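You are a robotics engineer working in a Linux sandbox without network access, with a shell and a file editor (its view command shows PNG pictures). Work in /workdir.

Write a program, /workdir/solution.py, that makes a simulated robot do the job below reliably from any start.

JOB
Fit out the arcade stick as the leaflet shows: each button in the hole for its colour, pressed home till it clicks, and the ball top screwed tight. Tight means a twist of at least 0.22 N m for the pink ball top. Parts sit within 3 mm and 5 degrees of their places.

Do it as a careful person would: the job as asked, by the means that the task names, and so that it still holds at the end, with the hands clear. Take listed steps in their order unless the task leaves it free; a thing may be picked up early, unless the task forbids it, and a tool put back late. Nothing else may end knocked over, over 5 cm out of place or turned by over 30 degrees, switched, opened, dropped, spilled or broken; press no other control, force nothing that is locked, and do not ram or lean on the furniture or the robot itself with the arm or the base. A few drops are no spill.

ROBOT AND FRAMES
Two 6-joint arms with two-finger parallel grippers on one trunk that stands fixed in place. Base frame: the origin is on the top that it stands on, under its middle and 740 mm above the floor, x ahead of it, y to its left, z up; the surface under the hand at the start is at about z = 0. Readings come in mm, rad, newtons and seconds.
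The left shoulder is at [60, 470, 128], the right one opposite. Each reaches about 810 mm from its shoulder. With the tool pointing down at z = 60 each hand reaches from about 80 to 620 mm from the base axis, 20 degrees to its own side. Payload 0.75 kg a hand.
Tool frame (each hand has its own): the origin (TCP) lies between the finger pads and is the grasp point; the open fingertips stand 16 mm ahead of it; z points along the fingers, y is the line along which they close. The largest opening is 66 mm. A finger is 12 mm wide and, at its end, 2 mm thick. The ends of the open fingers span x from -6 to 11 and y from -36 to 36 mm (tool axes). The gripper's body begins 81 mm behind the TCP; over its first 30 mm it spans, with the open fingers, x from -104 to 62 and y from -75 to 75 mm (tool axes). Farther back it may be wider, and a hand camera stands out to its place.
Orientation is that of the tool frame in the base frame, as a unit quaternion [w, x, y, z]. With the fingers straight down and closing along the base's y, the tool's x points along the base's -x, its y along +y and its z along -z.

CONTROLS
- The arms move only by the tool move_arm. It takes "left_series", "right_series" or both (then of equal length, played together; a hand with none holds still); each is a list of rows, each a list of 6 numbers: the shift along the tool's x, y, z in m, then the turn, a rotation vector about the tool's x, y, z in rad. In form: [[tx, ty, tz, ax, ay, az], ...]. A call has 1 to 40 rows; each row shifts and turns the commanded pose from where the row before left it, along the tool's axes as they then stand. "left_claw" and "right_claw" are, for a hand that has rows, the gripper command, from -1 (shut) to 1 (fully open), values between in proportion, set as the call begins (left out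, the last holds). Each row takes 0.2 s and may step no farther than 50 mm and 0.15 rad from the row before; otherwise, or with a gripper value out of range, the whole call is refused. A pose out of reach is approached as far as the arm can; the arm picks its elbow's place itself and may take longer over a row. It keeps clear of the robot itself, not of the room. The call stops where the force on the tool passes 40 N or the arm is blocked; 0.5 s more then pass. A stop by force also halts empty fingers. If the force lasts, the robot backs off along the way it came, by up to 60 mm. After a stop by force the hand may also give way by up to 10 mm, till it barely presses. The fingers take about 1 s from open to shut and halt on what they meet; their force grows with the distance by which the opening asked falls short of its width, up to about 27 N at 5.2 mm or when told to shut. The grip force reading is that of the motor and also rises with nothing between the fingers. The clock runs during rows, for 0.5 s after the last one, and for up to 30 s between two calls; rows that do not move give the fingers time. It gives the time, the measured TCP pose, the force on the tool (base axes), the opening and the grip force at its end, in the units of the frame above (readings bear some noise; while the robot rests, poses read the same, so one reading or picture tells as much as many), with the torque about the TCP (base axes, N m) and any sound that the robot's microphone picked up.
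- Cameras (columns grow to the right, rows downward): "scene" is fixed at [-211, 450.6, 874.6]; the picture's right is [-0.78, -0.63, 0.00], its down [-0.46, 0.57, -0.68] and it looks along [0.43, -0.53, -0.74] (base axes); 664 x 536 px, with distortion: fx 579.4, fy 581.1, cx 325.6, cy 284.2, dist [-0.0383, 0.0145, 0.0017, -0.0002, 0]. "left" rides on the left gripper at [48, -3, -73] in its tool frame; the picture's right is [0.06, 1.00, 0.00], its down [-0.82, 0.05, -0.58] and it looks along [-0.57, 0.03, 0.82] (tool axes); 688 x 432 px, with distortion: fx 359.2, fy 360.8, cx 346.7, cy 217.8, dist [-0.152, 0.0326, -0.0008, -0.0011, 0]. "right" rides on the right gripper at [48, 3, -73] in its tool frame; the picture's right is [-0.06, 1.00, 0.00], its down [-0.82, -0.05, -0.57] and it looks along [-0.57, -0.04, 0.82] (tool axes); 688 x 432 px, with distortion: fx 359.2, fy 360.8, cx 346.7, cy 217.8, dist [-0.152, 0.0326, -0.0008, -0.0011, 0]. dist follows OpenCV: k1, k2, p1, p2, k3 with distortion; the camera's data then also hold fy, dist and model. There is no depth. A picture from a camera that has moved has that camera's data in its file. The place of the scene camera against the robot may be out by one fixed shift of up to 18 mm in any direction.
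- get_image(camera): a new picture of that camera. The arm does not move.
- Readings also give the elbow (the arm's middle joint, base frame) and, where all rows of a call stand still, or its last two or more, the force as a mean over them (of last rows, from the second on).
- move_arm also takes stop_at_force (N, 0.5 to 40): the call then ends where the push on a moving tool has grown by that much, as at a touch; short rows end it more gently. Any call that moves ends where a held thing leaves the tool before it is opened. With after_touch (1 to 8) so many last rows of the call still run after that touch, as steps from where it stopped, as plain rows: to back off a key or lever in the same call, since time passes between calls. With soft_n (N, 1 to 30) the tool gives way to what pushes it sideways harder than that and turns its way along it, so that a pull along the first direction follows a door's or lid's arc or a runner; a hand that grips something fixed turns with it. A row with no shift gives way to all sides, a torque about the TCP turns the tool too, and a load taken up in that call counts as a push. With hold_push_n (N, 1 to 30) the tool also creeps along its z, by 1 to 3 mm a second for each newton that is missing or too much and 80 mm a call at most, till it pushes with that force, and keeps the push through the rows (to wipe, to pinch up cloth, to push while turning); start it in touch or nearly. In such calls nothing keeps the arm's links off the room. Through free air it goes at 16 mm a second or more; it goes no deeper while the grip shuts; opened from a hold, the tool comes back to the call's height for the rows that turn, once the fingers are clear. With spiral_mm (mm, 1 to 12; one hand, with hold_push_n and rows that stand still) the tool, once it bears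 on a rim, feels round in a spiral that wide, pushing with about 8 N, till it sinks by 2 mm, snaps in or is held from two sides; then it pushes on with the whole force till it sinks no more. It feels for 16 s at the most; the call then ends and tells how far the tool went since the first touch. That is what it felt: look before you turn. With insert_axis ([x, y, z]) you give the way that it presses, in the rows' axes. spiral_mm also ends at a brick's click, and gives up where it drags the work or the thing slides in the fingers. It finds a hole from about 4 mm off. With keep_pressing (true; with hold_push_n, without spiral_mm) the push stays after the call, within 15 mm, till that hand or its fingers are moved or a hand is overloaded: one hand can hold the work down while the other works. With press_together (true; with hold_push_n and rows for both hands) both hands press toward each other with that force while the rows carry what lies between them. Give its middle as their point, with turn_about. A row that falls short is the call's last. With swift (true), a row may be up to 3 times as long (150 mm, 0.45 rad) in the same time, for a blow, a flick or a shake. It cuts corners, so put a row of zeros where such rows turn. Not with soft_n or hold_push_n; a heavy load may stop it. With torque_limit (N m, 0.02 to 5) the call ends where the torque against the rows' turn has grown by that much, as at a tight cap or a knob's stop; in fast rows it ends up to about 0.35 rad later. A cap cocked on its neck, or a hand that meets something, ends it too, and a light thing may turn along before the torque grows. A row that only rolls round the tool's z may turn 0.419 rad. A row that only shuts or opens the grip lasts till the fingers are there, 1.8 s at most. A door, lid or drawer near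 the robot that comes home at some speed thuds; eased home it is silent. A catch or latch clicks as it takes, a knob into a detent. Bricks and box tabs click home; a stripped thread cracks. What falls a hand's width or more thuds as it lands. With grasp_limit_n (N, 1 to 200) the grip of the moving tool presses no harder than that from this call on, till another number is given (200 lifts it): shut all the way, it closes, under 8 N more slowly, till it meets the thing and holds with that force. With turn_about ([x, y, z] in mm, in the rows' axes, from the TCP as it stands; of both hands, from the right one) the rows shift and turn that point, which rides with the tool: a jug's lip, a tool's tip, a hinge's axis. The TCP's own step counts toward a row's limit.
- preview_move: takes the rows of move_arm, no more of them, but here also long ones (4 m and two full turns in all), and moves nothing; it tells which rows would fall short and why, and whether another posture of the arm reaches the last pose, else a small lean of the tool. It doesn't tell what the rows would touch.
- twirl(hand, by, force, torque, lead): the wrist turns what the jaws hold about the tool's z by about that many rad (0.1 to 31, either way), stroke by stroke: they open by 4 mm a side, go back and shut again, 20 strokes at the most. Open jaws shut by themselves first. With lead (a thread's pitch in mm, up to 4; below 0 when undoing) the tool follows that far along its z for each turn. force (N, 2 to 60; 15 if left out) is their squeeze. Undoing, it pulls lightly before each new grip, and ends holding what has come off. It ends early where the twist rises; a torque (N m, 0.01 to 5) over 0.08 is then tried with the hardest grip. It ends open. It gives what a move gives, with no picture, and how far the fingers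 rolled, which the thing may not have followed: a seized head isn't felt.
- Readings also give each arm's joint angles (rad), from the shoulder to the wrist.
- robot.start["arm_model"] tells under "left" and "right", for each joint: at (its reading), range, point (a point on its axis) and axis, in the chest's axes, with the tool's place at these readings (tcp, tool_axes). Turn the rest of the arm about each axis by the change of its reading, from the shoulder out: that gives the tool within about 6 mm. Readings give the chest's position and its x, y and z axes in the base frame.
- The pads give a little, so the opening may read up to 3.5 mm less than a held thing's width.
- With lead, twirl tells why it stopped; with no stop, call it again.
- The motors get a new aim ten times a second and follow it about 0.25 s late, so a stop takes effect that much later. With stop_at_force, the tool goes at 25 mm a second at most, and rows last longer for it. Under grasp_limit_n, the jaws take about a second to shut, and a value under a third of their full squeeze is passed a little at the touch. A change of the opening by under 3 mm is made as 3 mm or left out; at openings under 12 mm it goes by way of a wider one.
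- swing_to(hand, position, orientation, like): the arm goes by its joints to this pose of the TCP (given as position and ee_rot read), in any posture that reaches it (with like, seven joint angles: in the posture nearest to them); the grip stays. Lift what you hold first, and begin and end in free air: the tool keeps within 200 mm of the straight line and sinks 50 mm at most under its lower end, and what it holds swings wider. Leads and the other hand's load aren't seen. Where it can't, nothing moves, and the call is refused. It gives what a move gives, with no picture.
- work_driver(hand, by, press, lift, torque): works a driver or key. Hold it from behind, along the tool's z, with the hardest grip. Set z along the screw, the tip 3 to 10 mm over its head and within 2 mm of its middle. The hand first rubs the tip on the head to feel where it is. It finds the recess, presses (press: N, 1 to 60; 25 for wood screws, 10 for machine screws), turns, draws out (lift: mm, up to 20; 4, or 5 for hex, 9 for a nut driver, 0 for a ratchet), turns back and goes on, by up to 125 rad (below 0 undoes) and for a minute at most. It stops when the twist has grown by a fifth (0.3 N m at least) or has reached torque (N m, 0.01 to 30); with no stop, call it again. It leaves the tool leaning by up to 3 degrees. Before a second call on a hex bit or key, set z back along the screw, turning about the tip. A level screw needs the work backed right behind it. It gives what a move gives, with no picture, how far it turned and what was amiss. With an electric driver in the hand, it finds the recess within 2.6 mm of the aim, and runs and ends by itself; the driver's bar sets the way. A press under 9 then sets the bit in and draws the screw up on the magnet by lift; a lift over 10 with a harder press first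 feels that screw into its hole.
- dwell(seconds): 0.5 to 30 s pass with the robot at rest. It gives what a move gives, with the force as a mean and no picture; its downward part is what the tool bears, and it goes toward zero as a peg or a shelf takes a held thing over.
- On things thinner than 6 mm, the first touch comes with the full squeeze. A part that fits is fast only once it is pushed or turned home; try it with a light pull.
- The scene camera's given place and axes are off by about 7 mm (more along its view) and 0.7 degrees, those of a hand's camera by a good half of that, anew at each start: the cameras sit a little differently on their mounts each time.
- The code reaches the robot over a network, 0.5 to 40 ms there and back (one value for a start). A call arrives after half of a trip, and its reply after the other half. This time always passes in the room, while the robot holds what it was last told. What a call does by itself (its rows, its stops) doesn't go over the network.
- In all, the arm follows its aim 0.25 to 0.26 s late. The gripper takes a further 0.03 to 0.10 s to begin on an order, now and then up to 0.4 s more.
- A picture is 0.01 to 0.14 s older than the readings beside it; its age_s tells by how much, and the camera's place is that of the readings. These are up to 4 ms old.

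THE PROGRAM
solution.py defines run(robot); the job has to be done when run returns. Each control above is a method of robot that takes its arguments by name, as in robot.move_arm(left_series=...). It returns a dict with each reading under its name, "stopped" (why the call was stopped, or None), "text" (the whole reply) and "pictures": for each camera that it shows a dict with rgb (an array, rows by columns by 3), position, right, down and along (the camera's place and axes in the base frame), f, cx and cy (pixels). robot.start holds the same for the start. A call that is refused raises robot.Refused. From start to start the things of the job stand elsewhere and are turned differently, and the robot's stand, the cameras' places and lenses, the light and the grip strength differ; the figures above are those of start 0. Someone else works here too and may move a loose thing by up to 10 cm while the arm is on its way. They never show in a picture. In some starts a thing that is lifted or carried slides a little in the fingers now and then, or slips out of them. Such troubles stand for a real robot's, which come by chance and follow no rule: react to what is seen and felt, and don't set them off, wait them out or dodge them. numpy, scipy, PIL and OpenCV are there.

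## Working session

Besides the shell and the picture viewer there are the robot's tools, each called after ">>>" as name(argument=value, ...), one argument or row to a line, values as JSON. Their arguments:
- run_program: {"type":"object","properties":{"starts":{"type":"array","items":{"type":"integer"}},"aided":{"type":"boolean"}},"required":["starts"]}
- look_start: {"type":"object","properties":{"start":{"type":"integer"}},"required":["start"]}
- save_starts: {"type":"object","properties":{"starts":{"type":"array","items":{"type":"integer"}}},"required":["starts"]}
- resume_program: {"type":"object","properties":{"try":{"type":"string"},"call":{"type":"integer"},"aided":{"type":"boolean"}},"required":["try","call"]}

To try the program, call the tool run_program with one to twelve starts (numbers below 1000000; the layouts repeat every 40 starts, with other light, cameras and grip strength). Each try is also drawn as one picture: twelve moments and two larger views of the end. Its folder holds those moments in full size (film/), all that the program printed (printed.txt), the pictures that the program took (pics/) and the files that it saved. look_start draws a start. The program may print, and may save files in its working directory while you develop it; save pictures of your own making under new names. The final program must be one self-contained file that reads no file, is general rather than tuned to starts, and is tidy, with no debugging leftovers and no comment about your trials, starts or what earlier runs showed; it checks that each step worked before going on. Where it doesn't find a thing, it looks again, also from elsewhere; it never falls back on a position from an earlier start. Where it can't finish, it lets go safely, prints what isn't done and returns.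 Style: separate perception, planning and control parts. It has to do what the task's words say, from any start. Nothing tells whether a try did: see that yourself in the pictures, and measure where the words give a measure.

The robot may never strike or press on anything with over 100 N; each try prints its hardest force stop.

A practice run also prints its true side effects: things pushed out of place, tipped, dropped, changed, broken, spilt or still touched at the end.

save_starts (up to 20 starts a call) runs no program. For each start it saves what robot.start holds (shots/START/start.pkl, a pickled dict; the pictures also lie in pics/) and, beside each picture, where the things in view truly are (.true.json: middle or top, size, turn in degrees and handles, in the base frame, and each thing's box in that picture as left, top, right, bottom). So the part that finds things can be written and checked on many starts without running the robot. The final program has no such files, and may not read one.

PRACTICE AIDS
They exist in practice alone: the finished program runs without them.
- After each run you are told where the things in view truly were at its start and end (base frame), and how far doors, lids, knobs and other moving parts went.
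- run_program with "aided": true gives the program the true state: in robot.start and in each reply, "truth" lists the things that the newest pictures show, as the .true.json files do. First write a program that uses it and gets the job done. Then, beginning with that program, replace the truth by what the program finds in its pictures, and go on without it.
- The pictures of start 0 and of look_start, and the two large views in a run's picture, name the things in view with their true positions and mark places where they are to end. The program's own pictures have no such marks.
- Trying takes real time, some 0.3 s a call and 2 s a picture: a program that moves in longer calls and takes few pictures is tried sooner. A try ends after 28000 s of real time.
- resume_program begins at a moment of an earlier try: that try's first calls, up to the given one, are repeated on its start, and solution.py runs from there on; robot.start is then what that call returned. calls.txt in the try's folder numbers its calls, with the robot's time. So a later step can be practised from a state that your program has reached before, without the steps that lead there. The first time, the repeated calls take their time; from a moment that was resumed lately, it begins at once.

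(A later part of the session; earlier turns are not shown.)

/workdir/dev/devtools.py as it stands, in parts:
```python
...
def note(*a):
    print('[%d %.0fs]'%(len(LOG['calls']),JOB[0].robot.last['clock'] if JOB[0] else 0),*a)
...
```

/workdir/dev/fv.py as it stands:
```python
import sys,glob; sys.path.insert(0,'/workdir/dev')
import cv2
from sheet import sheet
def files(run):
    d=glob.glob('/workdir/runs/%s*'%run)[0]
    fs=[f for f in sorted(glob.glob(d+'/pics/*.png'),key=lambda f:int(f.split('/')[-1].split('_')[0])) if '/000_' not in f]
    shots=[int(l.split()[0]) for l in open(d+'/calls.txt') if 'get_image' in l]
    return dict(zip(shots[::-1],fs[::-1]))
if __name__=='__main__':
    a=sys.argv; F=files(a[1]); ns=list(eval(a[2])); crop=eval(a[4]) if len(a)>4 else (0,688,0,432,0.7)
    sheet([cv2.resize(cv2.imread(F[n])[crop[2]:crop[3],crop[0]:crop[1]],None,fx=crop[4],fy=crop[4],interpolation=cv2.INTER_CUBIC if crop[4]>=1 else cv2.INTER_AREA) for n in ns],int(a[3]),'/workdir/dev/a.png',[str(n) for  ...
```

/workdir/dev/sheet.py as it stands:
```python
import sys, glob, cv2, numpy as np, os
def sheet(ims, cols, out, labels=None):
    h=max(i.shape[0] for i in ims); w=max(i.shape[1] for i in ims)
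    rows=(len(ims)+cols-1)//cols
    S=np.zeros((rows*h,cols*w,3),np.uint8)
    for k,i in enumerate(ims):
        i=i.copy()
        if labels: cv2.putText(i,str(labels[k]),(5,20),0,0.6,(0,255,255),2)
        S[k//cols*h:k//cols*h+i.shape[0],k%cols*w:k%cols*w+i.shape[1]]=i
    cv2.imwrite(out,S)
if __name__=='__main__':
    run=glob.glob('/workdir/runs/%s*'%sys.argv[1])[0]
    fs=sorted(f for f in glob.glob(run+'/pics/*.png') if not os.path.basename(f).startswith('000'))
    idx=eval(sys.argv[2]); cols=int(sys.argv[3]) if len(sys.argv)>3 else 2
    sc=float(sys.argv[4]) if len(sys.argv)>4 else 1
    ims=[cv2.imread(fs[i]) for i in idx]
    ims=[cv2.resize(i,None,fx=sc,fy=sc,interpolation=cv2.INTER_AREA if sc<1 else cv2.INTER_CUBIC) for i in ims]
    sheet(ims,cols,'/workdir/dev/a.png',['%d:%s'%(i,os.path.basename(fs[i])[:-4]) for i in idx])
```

>>> run_program(
  starts=[278,279,280,281,282,283,284,285,286,287,288,289],
)

```text
start 278: the program ran to its end; ended at 776 s after 417 calls; force stops 0; side effects: none; picture: runs/052_start278/film.png
truly, at the start (base frame, mm): arcade stick case middle [233.0, -74.0, 44.0], turned 160.0 degrees; shaft sleeve middle [303.0, 144.0, 17.0], turned -94.0 degrees; dust washer middle [308.0, 218.0, 17.0], turned -94.0 degrees; red arcade button middle [300.0, -355.0, 18.0], turned -90.0 degrees; yellow arcade button middle [225.0, -280.0, 18.0], turned -90.0 degrees; green arcade button middle [375.0, -355.0, 18.0], turned -90.0 degrees; blue arcade button middle [225.0, -430.0, 18.0], turned -90.0 degrees; yellow arcade button middle [300.0, -430.0, 18.0], turned -90.0 degrees; blue arcade button middle [375.0, -280.0, 18.0], turned -90.0 degrees; red arcade button middle [225.0, -355.0, 18.0],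 turned -90.0 degrees; green arcade button middle [300.0, -280.0, 18.0], turned -90.0 degrees; small white button middle [208.0, 225.0, 18.0], turned -94.0 degrees; small orange button middle [203.0, 150.0, 18.0], turned -94.0 degrees; small white button middle [213.0, 299.0, 18.0], turned -94.0 degrees; pink ball top middle [313.0, 293.0, 20.0], turned -94.0 degrees; purple t-shirt middle [592.0, 438.0, 44.0], its own corners (two of the hem, then the upper outer ends) [[498.0, 430.0, 3.0], [602.0, 456.0, 2.0], [511.0, 309.0, 12.0], [523.0, 497.0, 1.0]], the middle of its top edge [702.0, 406.0, 5.0], 12% lying open
truly, at the end (base frame, mm): arcade stick case middle [234.0, -77.0, 44.0], turned 159.0 degrees; shaft sleeve middle [316.0, -99.0, 66.0], turned -115.0 degrees; dust washer middle [317.0, -99.0, 55.0], turned -115.0 degrees; red arcade button middle [246.0, -77.0, 48.0], turned -53.0 degrees; yellow arcade button middle [261.0, -40.0, 48.0], turned -77.0 degrees; green arcade button middle [173.0, -63.0, 48.0], turned -33.0 degrees; blue arcade button middle [140.0, -44.0, 48.0], turned -22.0 degrees; yellow arcade button middle [207.0, -76.0, 48.0], turned -33.0 degrees; blue arcade button middle [221.0, -39.0, 48.0], turned -55.0 degrees; red arcade button middle [187.0, -26.0, 48.0], turned -49.0 degrees; green arcade button middle [155.0, -6.0, 48.0], turned -49.0 degrees; small white button middle [187.0, -130.0, 48.0], turned -116.0 degrees; small orange button middle [152.0, -117.0, 48.0], turned -111.0 degrees; small white button middle [118.0, -104.0, 48.0], turned -118.0 degrees; pink ball top middle [316.0, -100.0, 95.0], turned -165.0 degrees; white button tray middle [315.0, -360.0, 6.0], turned -90.0 degrees
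Done: all buttons have clicked home and the ball top is tight.

start 279: the program ran to its end; ended at 747 s after 419 calls; force stops 0; side effects: none; picture: runs/052_start279/film.png
truly, at the start (base frame, mm): arcade stick case middle [275.0, -60.0, 44.0], turned -89.0 degrees; shaft sleeve middle [321.0, 170.0, 17.0], turned -98.0 degrees; dust washer middle [331.0, 245.0, 17.0], turned -98.0 degrees; red arcade button middle [279.0, -340.0, 18.0], turned -4.0 degrees; yellow arcade button middle [215.0, -287.0, 18.0], turned -89.0 degrees; green arcade button middle [365.0, -361.0, 18.0], turned -89.0 degrees; blue arcade button middle [216.0, -437.0, 18.0], turned -89.0 degrees; yellow arcade button middle [291.0, -437.0, 18.0], turned -89.0 degrees; blue arcade button middle [365.0, -286.0, 18.0], turned -89.0 degrees; red arcade button middle [215.0, -362.0, 18.0], turned -89.0 degrees; green arcade button middle [290.0, -287.0, 18.0], turned -89.0 degrees; small white button middle [232.0, 258.0, 18.0], turned -98.0 degrees; small orange button middle [222.0, 184.0, 18.0], turned -98.0 degrees; small white button middle [242.0, 332.0, 18.0], turned -98.0 degrees; pink ball top middle [341.0, 319.0, 20.0], turned -98.0 degrees; purple t-shirt middle [592.0, 438.0, 44.0], its own corners (two of the hem, then the upper outer ends) [[498.0, 430.0, 3.0], [602.0, 456.0, 2.0], [511.0, 309.0, 12.0], [523.0, 497.0, 1.0]], the middle of its top edge [702.0, 406.0, 5.0], 12% lying open
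truly, at the end (base frame, mm): arcade stick case middle [275.0, -60.0, 44.0], turned -89.0 degrees; shaft sleeve middle [266.0, 25.0, 66.0], turned -124.0 degrees; dust washer middle [267.0, 25.0, 55.0], turned -126.0 degrees; red arcade button middle [245.0, -122.0, 48.0], turned 30.0 degrees; yellow arcade button middle [284.0, -85.0, 48.0], turned -80.0 degrees; green arcade button middle [285.0, -122.0, 48.0], turned -48.0 degrees; blue arcade button middle [278.0, -159.0, 48.0], turned -46.0 degrees; yellow arcade button middle [231.0, -48.0, 48.0], turned -33.0 degrees; blue arcade button middle [244.0, -85.0, 48.0], turned -58.0 degrees; red arcade button middle [271.0, -48.0, 48.0], turned -60.0 degrees; green arcade button middle [238.0, -159.0, 48.0], turned -59.0 degrees; small white button middle [342.0, -158.0, 48.0], turned -125.0 degrees; small orange button middle [342.0, -121.0, 48.0], turned -105.0 degrees; small white button middle [341.0, -84.0, 48.0], turned -120.0 degrees; pink ball top middle [266.0, 25.0, 95.0], turned -178.0 degrees; white button tray middle [305.0, -366.0, 6.0], turned -89.0 degrees
Done: all buttons have clicked home and the ball top is tight.

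start 280: the program ran to its end; ended at 741 s after 411 calls; force stops 0; side effects: none; picture: runs/052_start280/film.png
truly, at the start (base frame, mm): arcade stick case middle [290.0, -51.0, 44.0], turned -90.0 degrees; shaft sleeve middle [303.0, 179.0, 17.0], turned -100.0 degrees; dust washer middle [316.0, 253.0, 17.0], turned -100.0 degrees; red arcade button middle [300.0, -355.0, 18.0], turned -90.0 degrees; yellow arcade button middle [225.0, -280.0, 18.0], turned -90.0 degrees; green arcade button middle [375.0, -355.0, 18.0], turned -90.0 degrees; blue arcade button middle [225.0, -430.0, 18.0], turned -90.0 degrees; yellow arcade button middle [300.0, -430.0, 18.0], turned -90.0 degrees; blue arcade button middle [375.0, -280.0, 18.0], turned -90.0 degrees; red arcade button middle [225.0, -355.0, 18.0], turned -90.0 degrees; green arcade button middle [300.0, -280.0, 18.0], turned -90.0 degrees; small white button middle [218.0, 271.0, 18.0], turned -100.0 degrees; small orange button middle [204.0, 197.0, 18.0], turned -100.0 degrees; small white button middle [231.0, 345.0, 18.0], turned -100.0 degrees; pink ball top middle [329.0, 327.0, 20.0], turned -100.0 degrees; white button tray middle [315.0, -360.0, 6.0], turned -90.0 degrees
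truly, at the end (base frame, mm): arcade stick case middle [290.0, -51.0, 44.0], turned -90.0 degrees; shaft sleeve middle [281.0, 34.0, 66.0], turned -135.0 degrees; dust washer middle [282.0, 34.0, 55.0], turned -126.0 degrees; red arcade button middle [259.0, -113.0, 48.0], turned -55.0 degrees; yellow arcade button middle [299.0, -76.0, 48.0], turned -81.0 degrees; green arcade button middle [299.0, -113.0, 48.0], turned -52.0 degrees; blue arcade button middle [259.0, -76.0, 48.0], turned -36.0 degrees; yellow arcade button middle [246.0, -39.0, 48.0], turned -33.0 degrees; blue arcade button middle [292.0, -150.0, 48.0], turned -69.0 degrees; red arcade button middle [286.0, -39.0, 48.0], turned -60.0 degrees; green arcade button middle [252.0, -150.0, 48.0], turned -65.0 degrees; small white button middle [356.0, -76.0, 48.0], turned -111.0 degrees; small orange button middle [356.0, -113.0, 48.0], turned -106.0 degrees; small white button middle [356.0, -150.0, 48.0], turned -98.0 degrees; pink ball top middle [282.0, 34.0, 95.0], turned -176.0 degrees; white button tray middle [315.0, -360.0, 6.0], turned -90.0 degrees
Trouble: the small white button is not where it was
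Done: all buttons have clicked home and the ball top is tight.

start 281: the program ran to its end; ended at 794 s after 447 calls; force stops 0; side effects: none; picture: runs/052_start281/film.png
truly, at the start (base frame, mm): arcade stick case middle [257.0, -117.0, 44.0], turned -92.0 degrees; shaft sleeve middle [326.0, 108.0, 17.0], turned -95.0 degrees; dust washer middle [333.0, 183.0, 17.0], turned -95.0 degrees; red arcade button middle [296.0, -389.0, 18.0], turned 142.0 degrees; yellow arcade button middle [225.0, -330.0, 18.0], turned -90.0 degrees; green arcade button middle [375.0, -405.0, 18.0], turned -90.0 degrees; blue arcade button middle [225.0, -480.0, 18.0], turned -90.0 degrees; yellow arcade button middle [300.0, -480.0, 18.0], turned -90.0 degrees; blue arcade button middle [375.0, -330.0, 18.0], turned -90.0 degrees; red arcade button middle [225.0, -405.0, 18.0], turned -90.0 degrees; green arcade button middle [300.0, -330.0, 18.0], turned -90.0 degrees; small white button middle [234.0, 192.0, 18.0], turned -95.0 degrees; small orange button middle [227.0, 118.0, 18.0], turned -95.0 degrees; small white button middle [241.0, 267.0, 18.0], turned -95.0 degrees; pink ball top middle [340.0, 257.0, 20.0], turned -95.0 degrees; white button tray middle [315.0, -410.0, 6.0], turned -90.0 degrees
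truly, at the end (base frame, mm): arcade stick case middle [257.0, -117.0, 44.0], turned -92.0 degrees; shaft sleeve middle [252.0, -32.0, 66.0], turned -120.0 degrees; dust washer middle [252.0, -32.0, 55.0], turned -122.0 degrees; red arcade button middle [253.0, -104.0, 48.0], turned 167.0 degrees; yellow arcade button middle [213.0, -103.0, 48.0], turned -60.0 degrees; green arcade button middle [264.0, -179.0, 48.0], turned -46.0 degrees; blue arcade button middle [225.0, -140.0, 48.0], turned -23.0 degrees; yellow arcade button middle [265.0, -142.0, 48.0], turned -31.0 degrees; blue arcade button middle [255.0, -216.0, 48.0], turned -60.0 degrees; red arcade button middle [224.0, -177.0, 48.0], turned -51.0 degrees; green arcade button middle [215.0, -214.0, 48.0], turned -64.0 degrees; small white button middle [322.0, -144.0, 48.0], turned -136.0 degrees; small orange button middle [321.0, -181.0, 48.0], turned -124.0 degrees; small white button middle [319.0, -218.0, 48.0], turned -148.0 degrees; pink ball top middle [252.0, -31.0, 95.0], turned -177.0 degrees; white button tray middle [315.0, -410.0, 6.0], turned -90.0 degrees
Done: all buttons have clicked home and the ball top is tight.

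start 282: the program ran to its end; ended at 753 s after 408 calls; force stops 0; side effects: none; picture: runs/052_start282/film.png
truly, at the start (base frame, mm): arcade stick case middle [274.0, -66.0, 44.0], turned -95.0 degrees; shaft sleeve middle [341.0, 184.0, 17.0], turned -85.0 degrees; dust washer middle [334.0, 259.0, 17.0], turned -85.0 degrees; red arcade button middle [294.0, -381.0, 18.0], turned -89.0 degrees; yellow arcade button middle [218.0, -308.0, 18.0], turned -89.0 degrees; green arcade button middle [369.0, -380.0, 18.0], turned -89.0 degrees; blue arcade button middle [220.0, -458.0, 18.0], turned -89.0 degrees; yellow arcade button middle [295.0, -456.0, 18.0], turned -89.0 degrees; blue arcade button middle [368.0, -305.0, 18.0], turned -89.0 degrees; red arcade button middle [219.0, -383.0, 18.0], turned -89.0 degrees; green arcade button middle [293.0, -306.0, 18.0], turned -89.0 degrees; small white button middle [235.0, 250.0, 18.0], turned -85.0 degrees; small orange button middle [241.0, 175.0, 18.0], turned -85.0 degrees; small white button middle [228.0, 325.0, 18.0], turned -85.0 degrees; pink ball top middle [328.0, 334.0, 20.0], turned -85.0 degrees; purple t-shirt middle [592.0, 438.0, 44.0], its own corners (two of the hem, then the upper outer ends) [[498.0, 430.0, 3.0], [602.0, 456.0, 2.0], [511.0, 309.0, 12.0], [523.0, 497.0, 1.0]], the middle of its top edge [702.0, 406.0, 5.0], 12% lying open
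truly, at the end (base frame, mm): arcade stick case middle [181.0, -41.0, 44.0], turned -96.0 degrees; shaft sleeve middle [181.0, 45.0, 66.0], turned -107.0 degrees; dust washer middle [181.0, 45.0, 55.0], turned -121.0 degrees; red arcade button middle [178.0, -29.0, 48.0], turned -27.0 degrees; yellow arcade button middle [138.0, -25.0, 48.0], turned -53.0 degrees; green arcade button middle [134.0, -136.0, 48.0], turned -24.0 degrees; blue arcade button middle [148.0, -63.0, 48.0], turned 17.0 degrees; yellow arcade button middle [188.0, -67.0, 48.0], turned -19.0 degrees; blue arcade button middle [173.0, -140.0, 48.0], turned -47.0 degrees; red arcade button middle [144.0, -100.0, 48.0], turned -41.0 degrees; green arcade button middle [184.0, -104.0, 48.0], turned -55.0 degrees; small white button middle [237.0, -146.0, 48.0], turned -107.0 degrees; small orange button middle [241.0, -109.0, 48.0], turned -103.0 degrees; small white button middle [244.0, -72.0, 48.0], turned -97.0 degrees; pink ball top middle [181.0, 44.0, 95.0], turned -171.0 degrees; white button tray middle [309.0, -386.0, 6.0], turned -89.0 degrees
Done: all buttons have clicked home and the ball top is tight.

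start 283: the program ran to its end; ended at 738 s after 409 calls; force stops 0; side effects: none; picture: runs/052_start283/film.png
truly, at the start (base frame, mm): arcade stick case middle [281.0, -64.0, 44.0], turned -96.0 degrees; shaft sleeve middle [323.0, 162.0, 17.0], turned -94.0 degrees; red arcade button middle [300.0, -355.0, 18.0], turned -90.0 degrees; yellow arcade button middle [225.0, -280.0, 18.0], turned -90.0 degrees; green arcade button middle [375.0, -355.0, 18.0], turned -90.0 degrees; blue arcade button middle [225.0, -430.0, 18.0], turned -90.0 degrees; yellow arcade button middle [300.0, -430.0, 18.0], turned -90.0 degrees; blue arcade button middle [375.0, -280.0, 18.0], turned -90.0 degrees; red arcade button middle [225.0, -355.0, 18.0], turned -90.0 degrees; green arcade button middle [300.0, -280.0, 18.0], turned -90.0 degrees; small white button middle [228.0, 243.0, 18.0], turned -94.0 degrees; small orange button middle [223.0, 168.0, 18.0], turned -94.0 degrees; pink ball top middle [333.0, 312.0, 20.0], turned -94.0 degrees; white button tray middle [315.0, -360.0, 6.0], turned -90.0 degrees; purple t-shirt middle [592.0, 438.0, 44.0], its own corners (two of the hem, then the upper outer ends) [[498.0, 430.0, 3.0], [602.0, 456.0, 2.0], [511.0, 309.0, 12.0], [523.0, 497.0, 1.0]], the middle of its top edge [702.0, 406.0, 5.0], 12% lying open; teal lever tray middle [288.0, 239.0, 11.0], turned -94.0 degrees
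truly, at the end (base frame, mm): arcade stick case middle [281.0, -64.0, 44.0], turned -96.0 degrees; shaft sleeve middle [281.0, 21.0, 66.0], turned -119.0 degrees; dust washer middle [282.0, 21.0, 55.0], turned -117.0 degrees; red arcade button middle [278.0, -52.0, 48.0], turned -56.0 degrees; yellow arcade button middle [238.0, -48.0, 48.0], turned -74.0 degrees; green arcade button middle [233.0, -159.0, 48.0], turned -48.0 degrees; blue arcade button middle [273.0, -163.0, 48.0], turned -43.0 degrees; yellow arcade button middle [287.0, -90.0, 48.0], turned -41.0 degrees; blue arcade button middle [247.0, -86.0, 48.0], turned -61.0 degrees; red arcade button middle [244.0, -123.0, 48.0], turned -61.0 degrees; green arcade button middle [284.0, -127.0, 48.0], turned -66.0 degrees; small white button middle [344.0, -95.0, 48.0], turned -125.0 degrees; small orange button middle [340.0, -132.0, 48.0], turned -96.0 degrees; small white button middle [337.0, -169.0, 48.0], turned -121.0 degrees; pink ball top middle [281.0, 21.0, 95.0], turned -165.0 degrees; white button tray middle [315.0, -360.0, 6.0], turned -90.0 degrees
Done: all buttons have clicked home and the ball top is tight.

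start 284: the program ran to its end; ended at 798 s after 416 calls; force stops 0; side effects: none; picture: runs/052_start284/film.png
truly, at the start (base frame, mm): arcade stick case middle [309.0, -57.0, 44.0], turned 85.0 degrees; shaft sleeve middle [340.0, 181.0, 17.0], turned -91.0 degrees; dust washer middle [341.0, 256.0, 17.0], turned -91.0 degrees; red arcade button middle [316.0, -369.0, 18.0], turned 135.0 degrees; yellow arcade button middle [225.0, -280.0, 18.0], turned -90.0 degrees; green arcade button middle [375.0, -355.0, 18.0], turned -90.0 degrees; blue arcade button middle [225.0, -430.0, 18.0], turned -90.0 degrees; yellow arcade button middle [300.0, -430.0, 18.0], turned -90.0 degrees; blue arcade button middle [375.0, -280.0, 18.0], turned -90.0 degrees; red arcade button middle [225.0, -355.0, 18.0], turned -90.0 degrees; green arcade button middle [300.0, -280.0, 18.0], turned -90.0 degrees; small white button middle [241.0, 258.0, 18.0], turned -91.0 degrees; small orange button middle [240.0, 183.0, 18.0], turned -91.0 degrees; small white button middle [243.0, 333.0, 18.0], turned -91.0 degrees; pink ball top middle [343.0, 331.0, 20.0], turned -91.0 degrees; purple t-shirt middle [592.0, 438.0, 44.0], its own corners (two of the hem, then the upper outer ends) [[498.0, 430.0, 3.0], [602.0, 456.0, 2.0], [511.0, 309.0, 12.0], [523.0, 497.0, 1.0]], the middle of its top edge [702.0, 406.0, 5.0], 12% lying open
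truly, at the end (base frame, mm): arcade stick case middle [308.0, -58.0, 44.0], turned 84.0 degrees; shaft sleeve middle [308.0, -143.0, 66.0], turned -114.0 degrees; dust washer middle [308.0, -143.0, 55.0], turned -152.0 degrees; red arcade button middle [345.0, 1.0, 48.0], turned 172.0 degrees; yellow arcade button middle [302.0, -32.0, 48.0], turned -80.0 degrees; green arcade button middle [305.0, 5.0, 48.0], turned -48.0 degrees; blue arcade button middle [342.0, -36.0, 48.0], turned -46.0 degrees; yellow arcade button middle [351.0, -74.0, 48.0], turned -48.0 degrees; blue arcade button middle [316.0, 41.0, 48.0], turned -61.0 degrees; red arcade button middle [311.0, -70.0, 48.0], turned -65.0 degrees; green arcade button middle [356.0, 37.0, 48.0], turned -81.0 degrees; small white button middle [252.0, 47.0, 48.0], turned -107.0 degrees; small orange button middle [249.0, 11.0, 48.0], turned -107.0 degrees; small white button middle [245.0, -26.0, 48.0], turned -127.0 degrees; pink ball top middle [308.0, -143.0, 95.0], turned 160.0 degrees; white button tray middle [315.0, -360.0, 6.0], turned -90.0 degrees
Done: all buttons have clicked home and the ball top is tight.

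start 285: the program ran to its end; ended at 743 s after 412 calls; force stops 0; side effects: none; picture: runs/052_start285/film.png
truly, at the start (base frame, mm): arcade stick case middle [278.0, -72.0, 44.0], turned -89.0 degrees; shaft sleeve middle [351.0, 175.0, 17.0], turned -85.0 degrees; dust washer middle [344.0, 250.0, 17.0], turned -85.0 degrees; red arcade button middle [355.0, -408.0, 18.0], turned 76.0 degrees; yellow arcade button middle [225.0, -280.0, 18.0], turned -90.0 degrees; green arcade button middle [375.0, -355.0, 18.0], turned -90.0 degrees; blue arcade button middle [225.0, -430.0, 18.0], turned -90.0 degrees; yellow arcade button middle [300.0, -430.0, 18.0], turned -90.0 degrees; blue arcade button middle [375.0, -280.0, 18.0], turned -90.0 degrees; red arcade button middle [225.0, -355.0, 18.0], turned -90.0 degrees; green arcade button middle [300.0, -280.0, 18.0], turned -90.0 degrees; small white button middle [245.0, 241.0, 18.0], turned -85.0 degrees; small orange button middle [251.0, 167.0, 18.0], turned -85.0 degrees; small white button middle [239.0, 316.0, 18.0], turned -85.0 degrees; pink ball top middle [338.0, 324.0, 20.0], turned -85.0 degrees; purple t-shirt middle [592.0, 438.0, 44.0], its own corners (two of the hem, then the upper outer ends) [[498.0, 430.0, 3.0], [602.0, 456.0, 2.0], [511.0, 309.0, 12.0], [523.0, 497.0, 1.0]], the middle of its top edge [702.0, 406.0, 5.0], 12% lying open
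truly, at the end (base frame, mm): arcade stick case middle [278.0, -71.0, 44.0], turned -89.0 degrees; shaft sleeve middle [268.0, 14.0, 66.0], turned -111.0 degrees; dust washer middle [268.0, 14.0, 55.0], turned -113.0 degrees; red arcade button middle [273.0, -59.0, 48.0], turned 114.0 degrees; yellow arcade button middle [233.0, -60.0, 48.0], turned -71.0 degrees; green arcade button middle [287.0, -133.0, 48.0], turned -52.0 degrees; blue arcade button middle [247.0, -97.0, 48.0], turned -38.0 degrees; yellow arcade button middle [287.0, -96.0, 48.0], turned -41.0 degrees; blue arcade button middle [281.0, -170.0, 48.0], turned -70.0 degrees; red arcade button middle [247.0, -134.0, 48.0], turned -63.0 degrees; green arcade button middle [241.0, -171.0, 48.0], turned -67.0 degrees; small white button middle [345.0, -169.0, 48.0], turned -105.0 degrees; small orange button middle [344.0, -132.0, 48.0], turned -98.0 degrees; small white button middle [344.0, -95.0, 48.0], turned -112.0 degrees; pink ball top middle [268.0, 13.0, 95.0], turned -161.0 degrees; white button tray middle [315.0, -360.0, 6.0], turned -90.0 degrees
Done: all buttons have clicked home and the ball top is tight.

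start 286: the program ran to its end; ended at 825 s after 453 calls; force stops 0; side effects: none; picture: runs/052_start286/film.png
truly, at the start (base frame, mm): arcade stick case middle [289.0, -59.0, 44.0], turned 15.0 degrees; shaft sleeve middle [350.0, 175.0, 17.0], turned -88.0 degrees; dust washer middle [347.0, 250.0, 17.0], turned -88.0 degrees; red arcade button middle [314.0, -383.0, 18.0], turned 132.0 degrees; yellow arcade button middle [220.0, -287.0, 18.0], turned -90.0 degrees; green arcade button middle [370.0, -362.0, 18.0], turned -90.0 degrees; blue arcade button middle [220.0, -437.0, 18.0], turned -90.0 degrees; yellow arcade button middle [295.0, -437.0, 18.0], turned -90.0 degrees; blue arcade button middle [370.0, -287.0, 18.0], turned -90.0 degrees; red arcade button middle [220.0, -362.0, 18.0], turned -90.0 degrees; green arcade button middle [295.0, -287.0, 18.0], turned -90.0 degrees; small white button middle [247.0, 246.0, 18.0], turned -88.0 degrees; small orange button middle [250.0, 171.0, 18.0], turned -88.0 degrees; small white button middle [244.0, 321.0, 18.0], turned -88.0 degrees; pink ball top middle [344.0, 325.0, 20.0], turned -88.0 degrees; white button tray middle [310.0, -367.0, 6.0], turned -90.0 degrees
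truly, at the end (base frame, mm): arcade stick case middle [288.0, -61.0, 44.0], turned 16.0 degrees; shaft sleeve middle [209.0, -91.0, 66.0], turned -130.0 degrees; dust washer middle [209.0, -91.0, 55.0], turned -128.0 degrees; red arcade button middle [278.0, -68.0, 48.0], turned 178.0 degrees; yellow arcade button middle [289.0, -107.0, 48.0], turned -82.0 degrees; green arcade button middle [394.0, -70.0, 48.0], turned -57.0 degrees; blue arcade button middle [383.0, -32.0, 48.0], turned -41.0 degrees; yellow arcade button middle [310.0, -45.0, 48.0], turned -40.0 degrees; blue arcade button middle [321.0, -84.0, 48.0], turned -66.0 degrees; red arcade button middle [357.0, -74.0, 48.0], turned -70.0 degrees; green arcade button middle [346.0, -35.0, 48.0], turned -66.0 degrees; small white button middle [366.0, 30.0, 48.0], turned -87.0 degrees; small orange button middle [330.0, 19.0, 48.0], turned -95.0 degrees; small white button middle [295.0, 9.0, 48.0], turned -112.0 degrees; pink ball top middle [209.0, -92.0, 95.0], turned 169.0 degrees; white button tray middle [310.0, -367.0, 6.0], turned -90.0 degrees
Trouble: the small orange button is not where it was
Trouble: the case is not where it was
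Done: all buttons have clicked home and the ball top is tight.

start 287: the program ran to its end; ended at 724 s after 394 calls; force stops 0; side effects: none; picture: runs/052_start287/film.png
truly, at the start (base frame, mm): arcade stick case middle [233.0, -31.0, 44.0], turned -7.0 degrees; shaft sleeve middle [346.0, 167.0, 17.0], turned -88.0 degrees; dust washer middle [344.0, 242.0, 17.0], turned -88.0 degrees; red arcade button middle [268.0, -329.0, 18.0], turned -2.0 degrees; yellow arcade button middle [217.0, -273.0, 18.0], turned -88.0 degrees; green arcade button middle [369.0, -343.0, 18.0], turned -88.0 degrees; blue arcade button middle [221.0, -423.0, 18.0], turned -88.0 degrees; yellow arcade button middle [296.0, -420.0, 18.0], turned -88.0 degrees; blue arcade button middle [366.0, -268.0, 18.0], turned -88.0 degrees; red arcade button middle [219.0, -348.0, 18.0], turned -88.0 degrees; green arcade button middle [292.0, -271.0, 18.0], turned -88.0 degrees; small white button middle [244.0, 239.0, 18.0], turned -88.0 degrees; small orange button middle [246.0, 164.0, 18.0], turned -88.0 degrees; small white button middle [242.0, 314.0, 18.0], turned -88.0 degrees; pink ball top middle [342.0, 317.0, 20.0], turned -88.0 degrees; purple t-shirt middle [592.0, 438.0, 44.0], its own corners (two of the hem, then the upper outer ends) [[498.0, 430.0, 3.0], [602.0, 456.0, 2.0], [511.0, 309.0, 12.0], [523.0, 497.0, 1.0]], the middle of its top edge [702.0, 406.0, 5.0], 12% lying open
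truly, at the end (base frame, mm): arcade stick case middle [232.0, -30.0, 44.0], turned -8.0 degrees; shaft sleeve middle [147.0, -26.0, 66.0], turned -134.0 degrees; dust washer middle [147.0, -27.0, 55.0], turned -132.0 degrees; red arcade button middle [289.0, -69.0, 48.0], turned 27.0 degrees; yellow arcade button middle [258.0, -25.0, 48.0], turned -81.0 degrees; green arcade button middle [295.0, -30.0, 48.0], turned -47.0 degrees; blue arcade button middle [253.0, -64.0, 48.0], turned -62.0 degrees; yellow arcade button middle [214.0, -72.0, 48.0], turned -34.0 degrees; blue arcade button middle [331.0, -42.0, 48.0], turned -68.0 degrees; red arcade button middle [220.0, -33.0, 48.0], turned -56.0 degrees; green arcade button middle [325.0, -81.0, 48.0], turned -70.0 degrees; small white button middle [339.0, 22.0, 48.0], turned -91.0 degrees; small orange button middle [303.0, 27.0, 48.0], turned -93.0 degrees; pink ball top middle [147.0, -27.0, 95.0], turned 139.0 degrees; white button tray middle [309.0, -350.0, 6.0], turned -88.0 degrees; teal lever tray middle [301.0, 243.0, 11.0], turned -88.0 degrees
Trouble: the fingers missed the blue button
Done: all buttons have clicked home and the ball top is tight.

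start 288: the program ran to its end; ended at 735 s after 395 calls; force stops 0; side effects: none; picture: runs/052_start288/film.png
truly, at the start (base frame, mm): arcade stick case middle [241.0, -62.0, 44.0], turned -167.0 degrees; shaft sleeve middle [311.0, 158.0, 17.0], turned -100.0 degrees; dust washer middle [324.0, 232.0, 17.0], turned -100.0 degrees; red arcade button middle [306.0, -335.0, 18.0], turned 111.0 degrees; yellow arcade button middle [225.0, -280.0, 18.0], turned -90.0 degrees; green arcade button middle [375.0, -355.0, 18.0], turned -90.0 degrees; blue arcade button middle [225.0, -430.0, 18.0], turned -90.0 degrees; yellow arcade button middle [300.0, -430.0, 18.0], turned -90.0 degrees; blue arcade button middle [375.0, -280.0, 18.0], turned -90.0 degrees; red arcade button middle [225.0, -355.0, 18.0], turned -90.0 degrees; green arcade button middle [300.0, -280.0, 18.0], turned -90.0 degrees; small white button middle [226.0, 250.0, 18.0], turned -100.0 degrees; small orange button middle [213.0, 176.0, 18.0], turned -100.0 degrees; small white button middle [239.0, 324.0, 18.0], turned -100.0 degrees; pink ball top middle [338.0, 306.0, 20.0], turned -100.0 degrees; white button tray middle [315.0, -360.0, 6.0], turned -90.0 degrees
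truly, at the end (base frame, mm): arcade stick case middle [241.0, -62.0, 44.0], turned -168.0 degrees; shaft sleeve middle [322.0, -36.0, 66.0], turned -132.0 degrees; dust washer middle [322.0, -37.0, 55.0], turned -131.0 degrees; red arcade button middle [252.0, -56.0, 48.0], turned 131.0 degrees; yellow arcade button middle [243.0, -17.0, 48.0], turned -74.0 degrees; green arcade button middle [136.0, -46.0, 48.0], turned -21.0 degrees; blue arcade button middle [145.0, -85.0, 48.0], turned -24.0 degrees; yellow arcade button middle [219.0, -76.0, 48.0], turned -33.0 degrees; blue arcade button middle [210.0, -37.0, 48.0], turned -51.0 degrees; red arcade button middle [174.0, -45.0, 48.0], turned -49.0 degrees; green arcade button middle [182.0, -84.0, 48.0], turned -52.0 degrees; small white button middle [158.0, -148.0, 48.0], turned -129.0 degrees; small orange button middle [195.0, -140.0, 48.0], turned -111.0 degrees; small white button middle [231.0, -132.0, 48.0], turned -131.0 degrees; pink ball top middle [322.0, -36.0, 95.0], turned 168.0 degrees; white button tray middle [315.0, -360.0, 6.0], turned -90.0 degrees
Done: all buttons have clicked home and the ball top is tight.

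start 289: the program ran to its end; ended at 851 s after 456 calls; force stops 0; side effects: none; picture: runs/052_start289/film.png
truly, at the start (base frame, mm): arcade stick case middle [259.0, -119.0, 44.0], turned -167.0 degrees; shaft sleeve middle [330.0, 121.0, 17.0], turned -77.0 degrees; dust washer middle [314.0, 194.0, 17.0], turned -77.0 degrees; red arcade button middle [294.0, -420.0, 18.0], turned -89.0 degrees; yellow arcade button middle [218.0, -346.0, 18.0], turned -89.0 degrees; green arcade button middle [369.0, -419.0, 18.0], turned -89.0 degrees; blue arcade button middle [220.0, -496.0, 18.0], turned -89.0 degrees; yellow arcade button middle [295.0, -495.0, 18.0], turned -89.0 degrees; blue arcade button middle [368.0, -344.0, 18.0], turned -89.0 degrees; red arcade button middle [219.0, -421.0, 18.0], turned -89.0 degrees; green arcade button middle [293.0, -345.0, 18.0], turned -89.0 degrees; small white button middle [216.0, 172.0, 18.0], turned -77.0 degrees; small orange button middle [233.0, 99.0, 18.0], turned -77.0 degrees; small white button middle [200.0, 245.0, 18.0], turned -77.0 degrees; pink ball top middle [297.0, 267.0, 20.0], turned -77.0 degrees; white button tray middle [309.0, -425.0, 6.0], turned -89.0 degrees
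truly, at the end (base frame, mm): arcade stick case middle [258.0, -119.0, 44.0], turned -167.0 degrees; shaft sleeve middle [339.0, -92.0, 66.0], turned -115.0 degrees; dust washer middle [339.0, -91.0, 55.0], turned -106.0 degrees; red arcade button middle [191.0, -103.0, 48.0], turned -22.0 degrees; yellow arcade button middle [236.0, -134.0, 48.0], turned -61.0 degrees; green arcade button middle [153.0, -105.0, 48.0], turned -21.0 degrees; blue arcade button middle [162.0, -144.0, 48.0], turned -4.0 degrees; yellow arcade button middle [260.0, -74.0, 48.0], turned -15.0 degrees; blue arcade button middle [227.0, -95.0, 48.0], turned -44.0 degrees; red arcade button middle [269.0, -113.0, 48.0], turned -41.0 degrees; green arcade button middle [200.0, -142.0, 48.0], turned -51.0 degrees; small white button middle [249.0, -189.0, 48.0], turned -110.0 degrees; small orange button middle [213.0, -198.0, 48.0], turned -86.0 degrees; small white button middle [177.0, -206.0, 48.0], turned -109.0 degrees; pink ball top middle [339.0, -92.0, 95.0], turned -144.0 degrees; white button tray middle [309.0, -425.0, 6.0], turned -89.0 degrees
Trouble: the fingers missed the red button
Done: all buttons have clicked home and the ball top is tight.
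```

View /workdir/runs/052_start287/film.png

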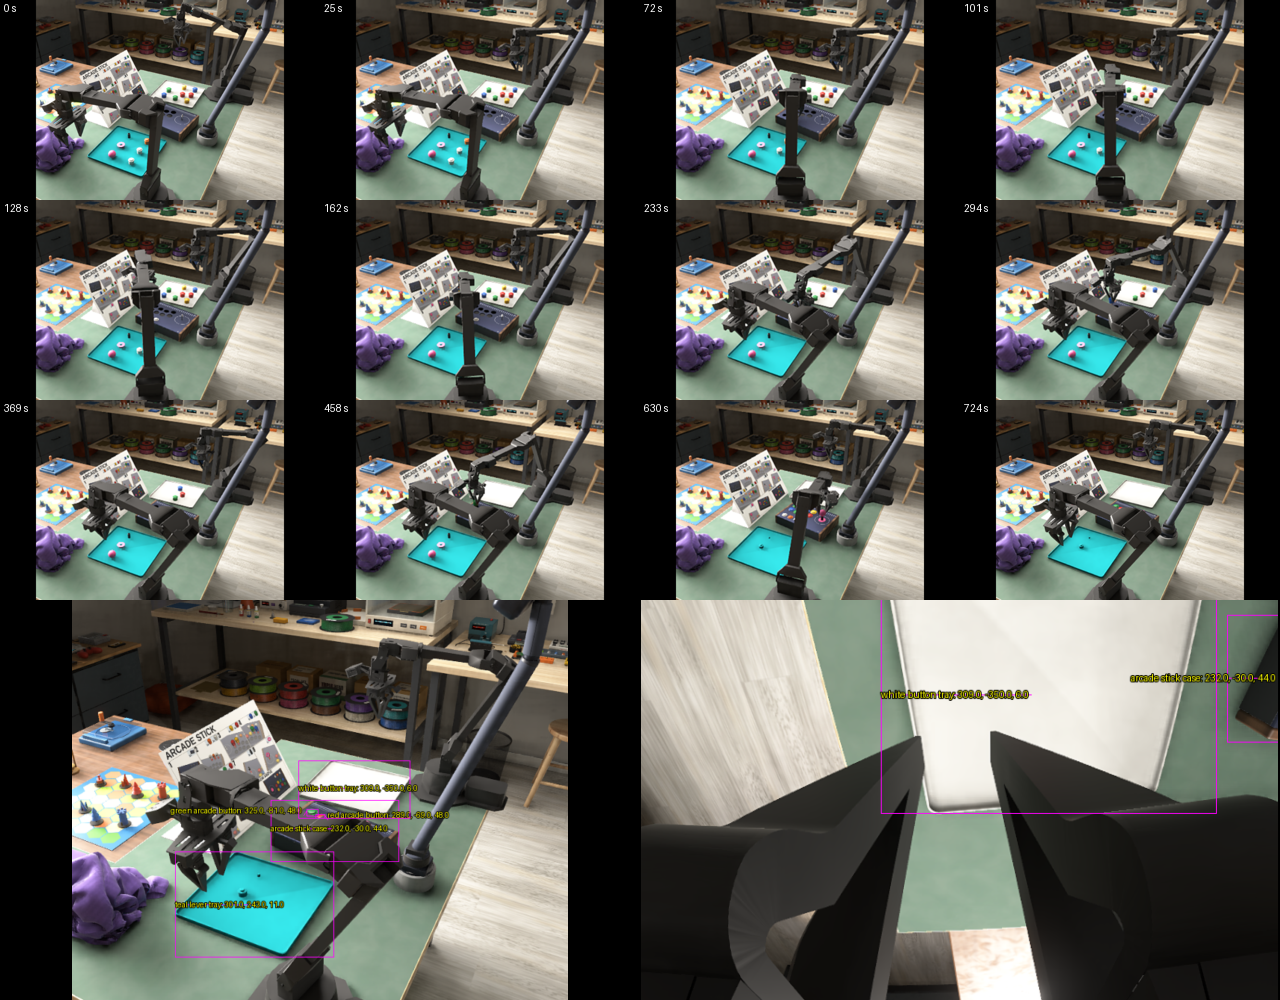

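View /workdir/runs/052_start282/film.png

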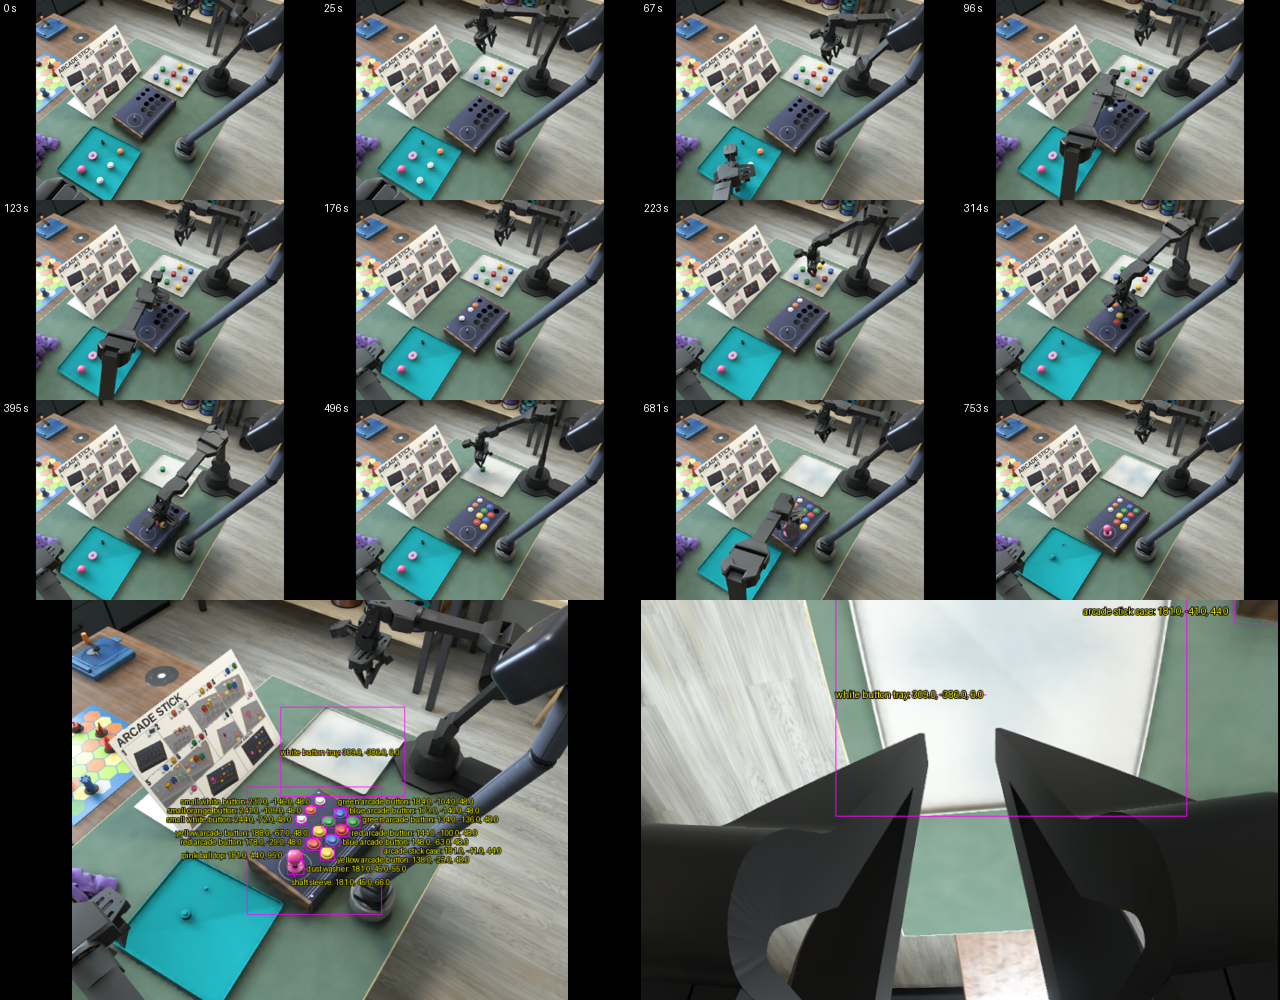

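```bash
cd /workdir && python3 - <<'E'
import sys
sys.path.insert(0,'dev')
import cv2
from fv import files
from sheet import sheet
F=files('052_start287'); ks=sorted(F)
pick=[min(ks,key=lambda k:abs(k-n)) for n in (150,215,258,285,345,380)]
sheet([cv2.resize(cv2.imread(F[n]),None,fx=.62,fy=.62,interpolation=cv2.INTER_AREA) for n in pick],3,'dev/a.png',[str(n) for n in pick])
E
cmp solution.py dev/final_052.py && cmp solution.py runs/052_start287/solution.py && echo same; grep -c "DEV\|note(\|truth\|open(" solution.py
```

```text
same
0
```

View /workdir/dev/a.png

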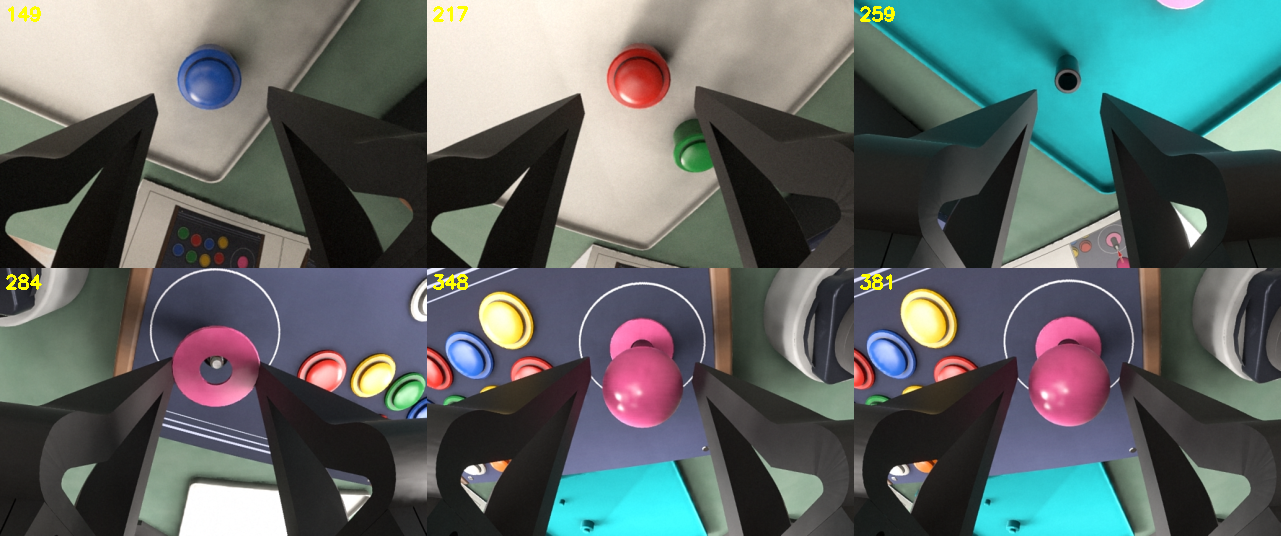

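```bash
cd /workdir && python3 - <<'E'
import sys
sys.path.insert(0,'dev')
import cv2
from fv import files
from sheet import sheet
F=files('052_start287'); ks=sorted(F)
pick=[k for k in ks if 100<k<125][:3]+[k for k in ks if 259<k<283][:3]
sheet([cv2.resize(cv2.imread(F[n]),None,fx=.62,fy=.62,interpolation=cv2.INTER_AREA) for n in pick],3,'dev/a.png',[str(n) for n in pick])
E
```

```text
(no output)
```

View /workdir/dev/a.png

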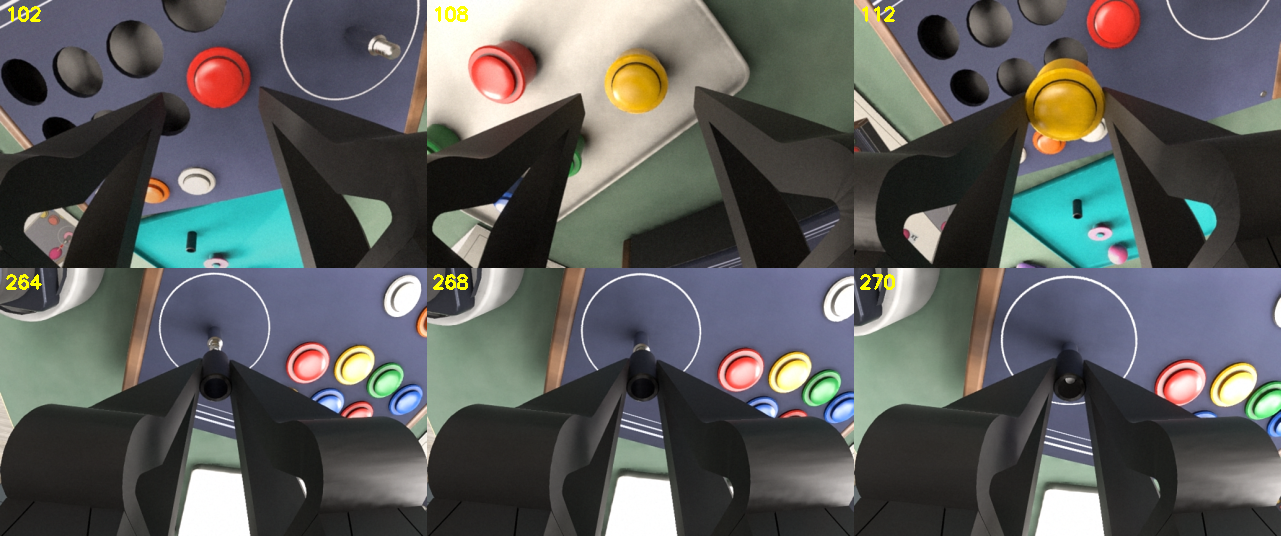

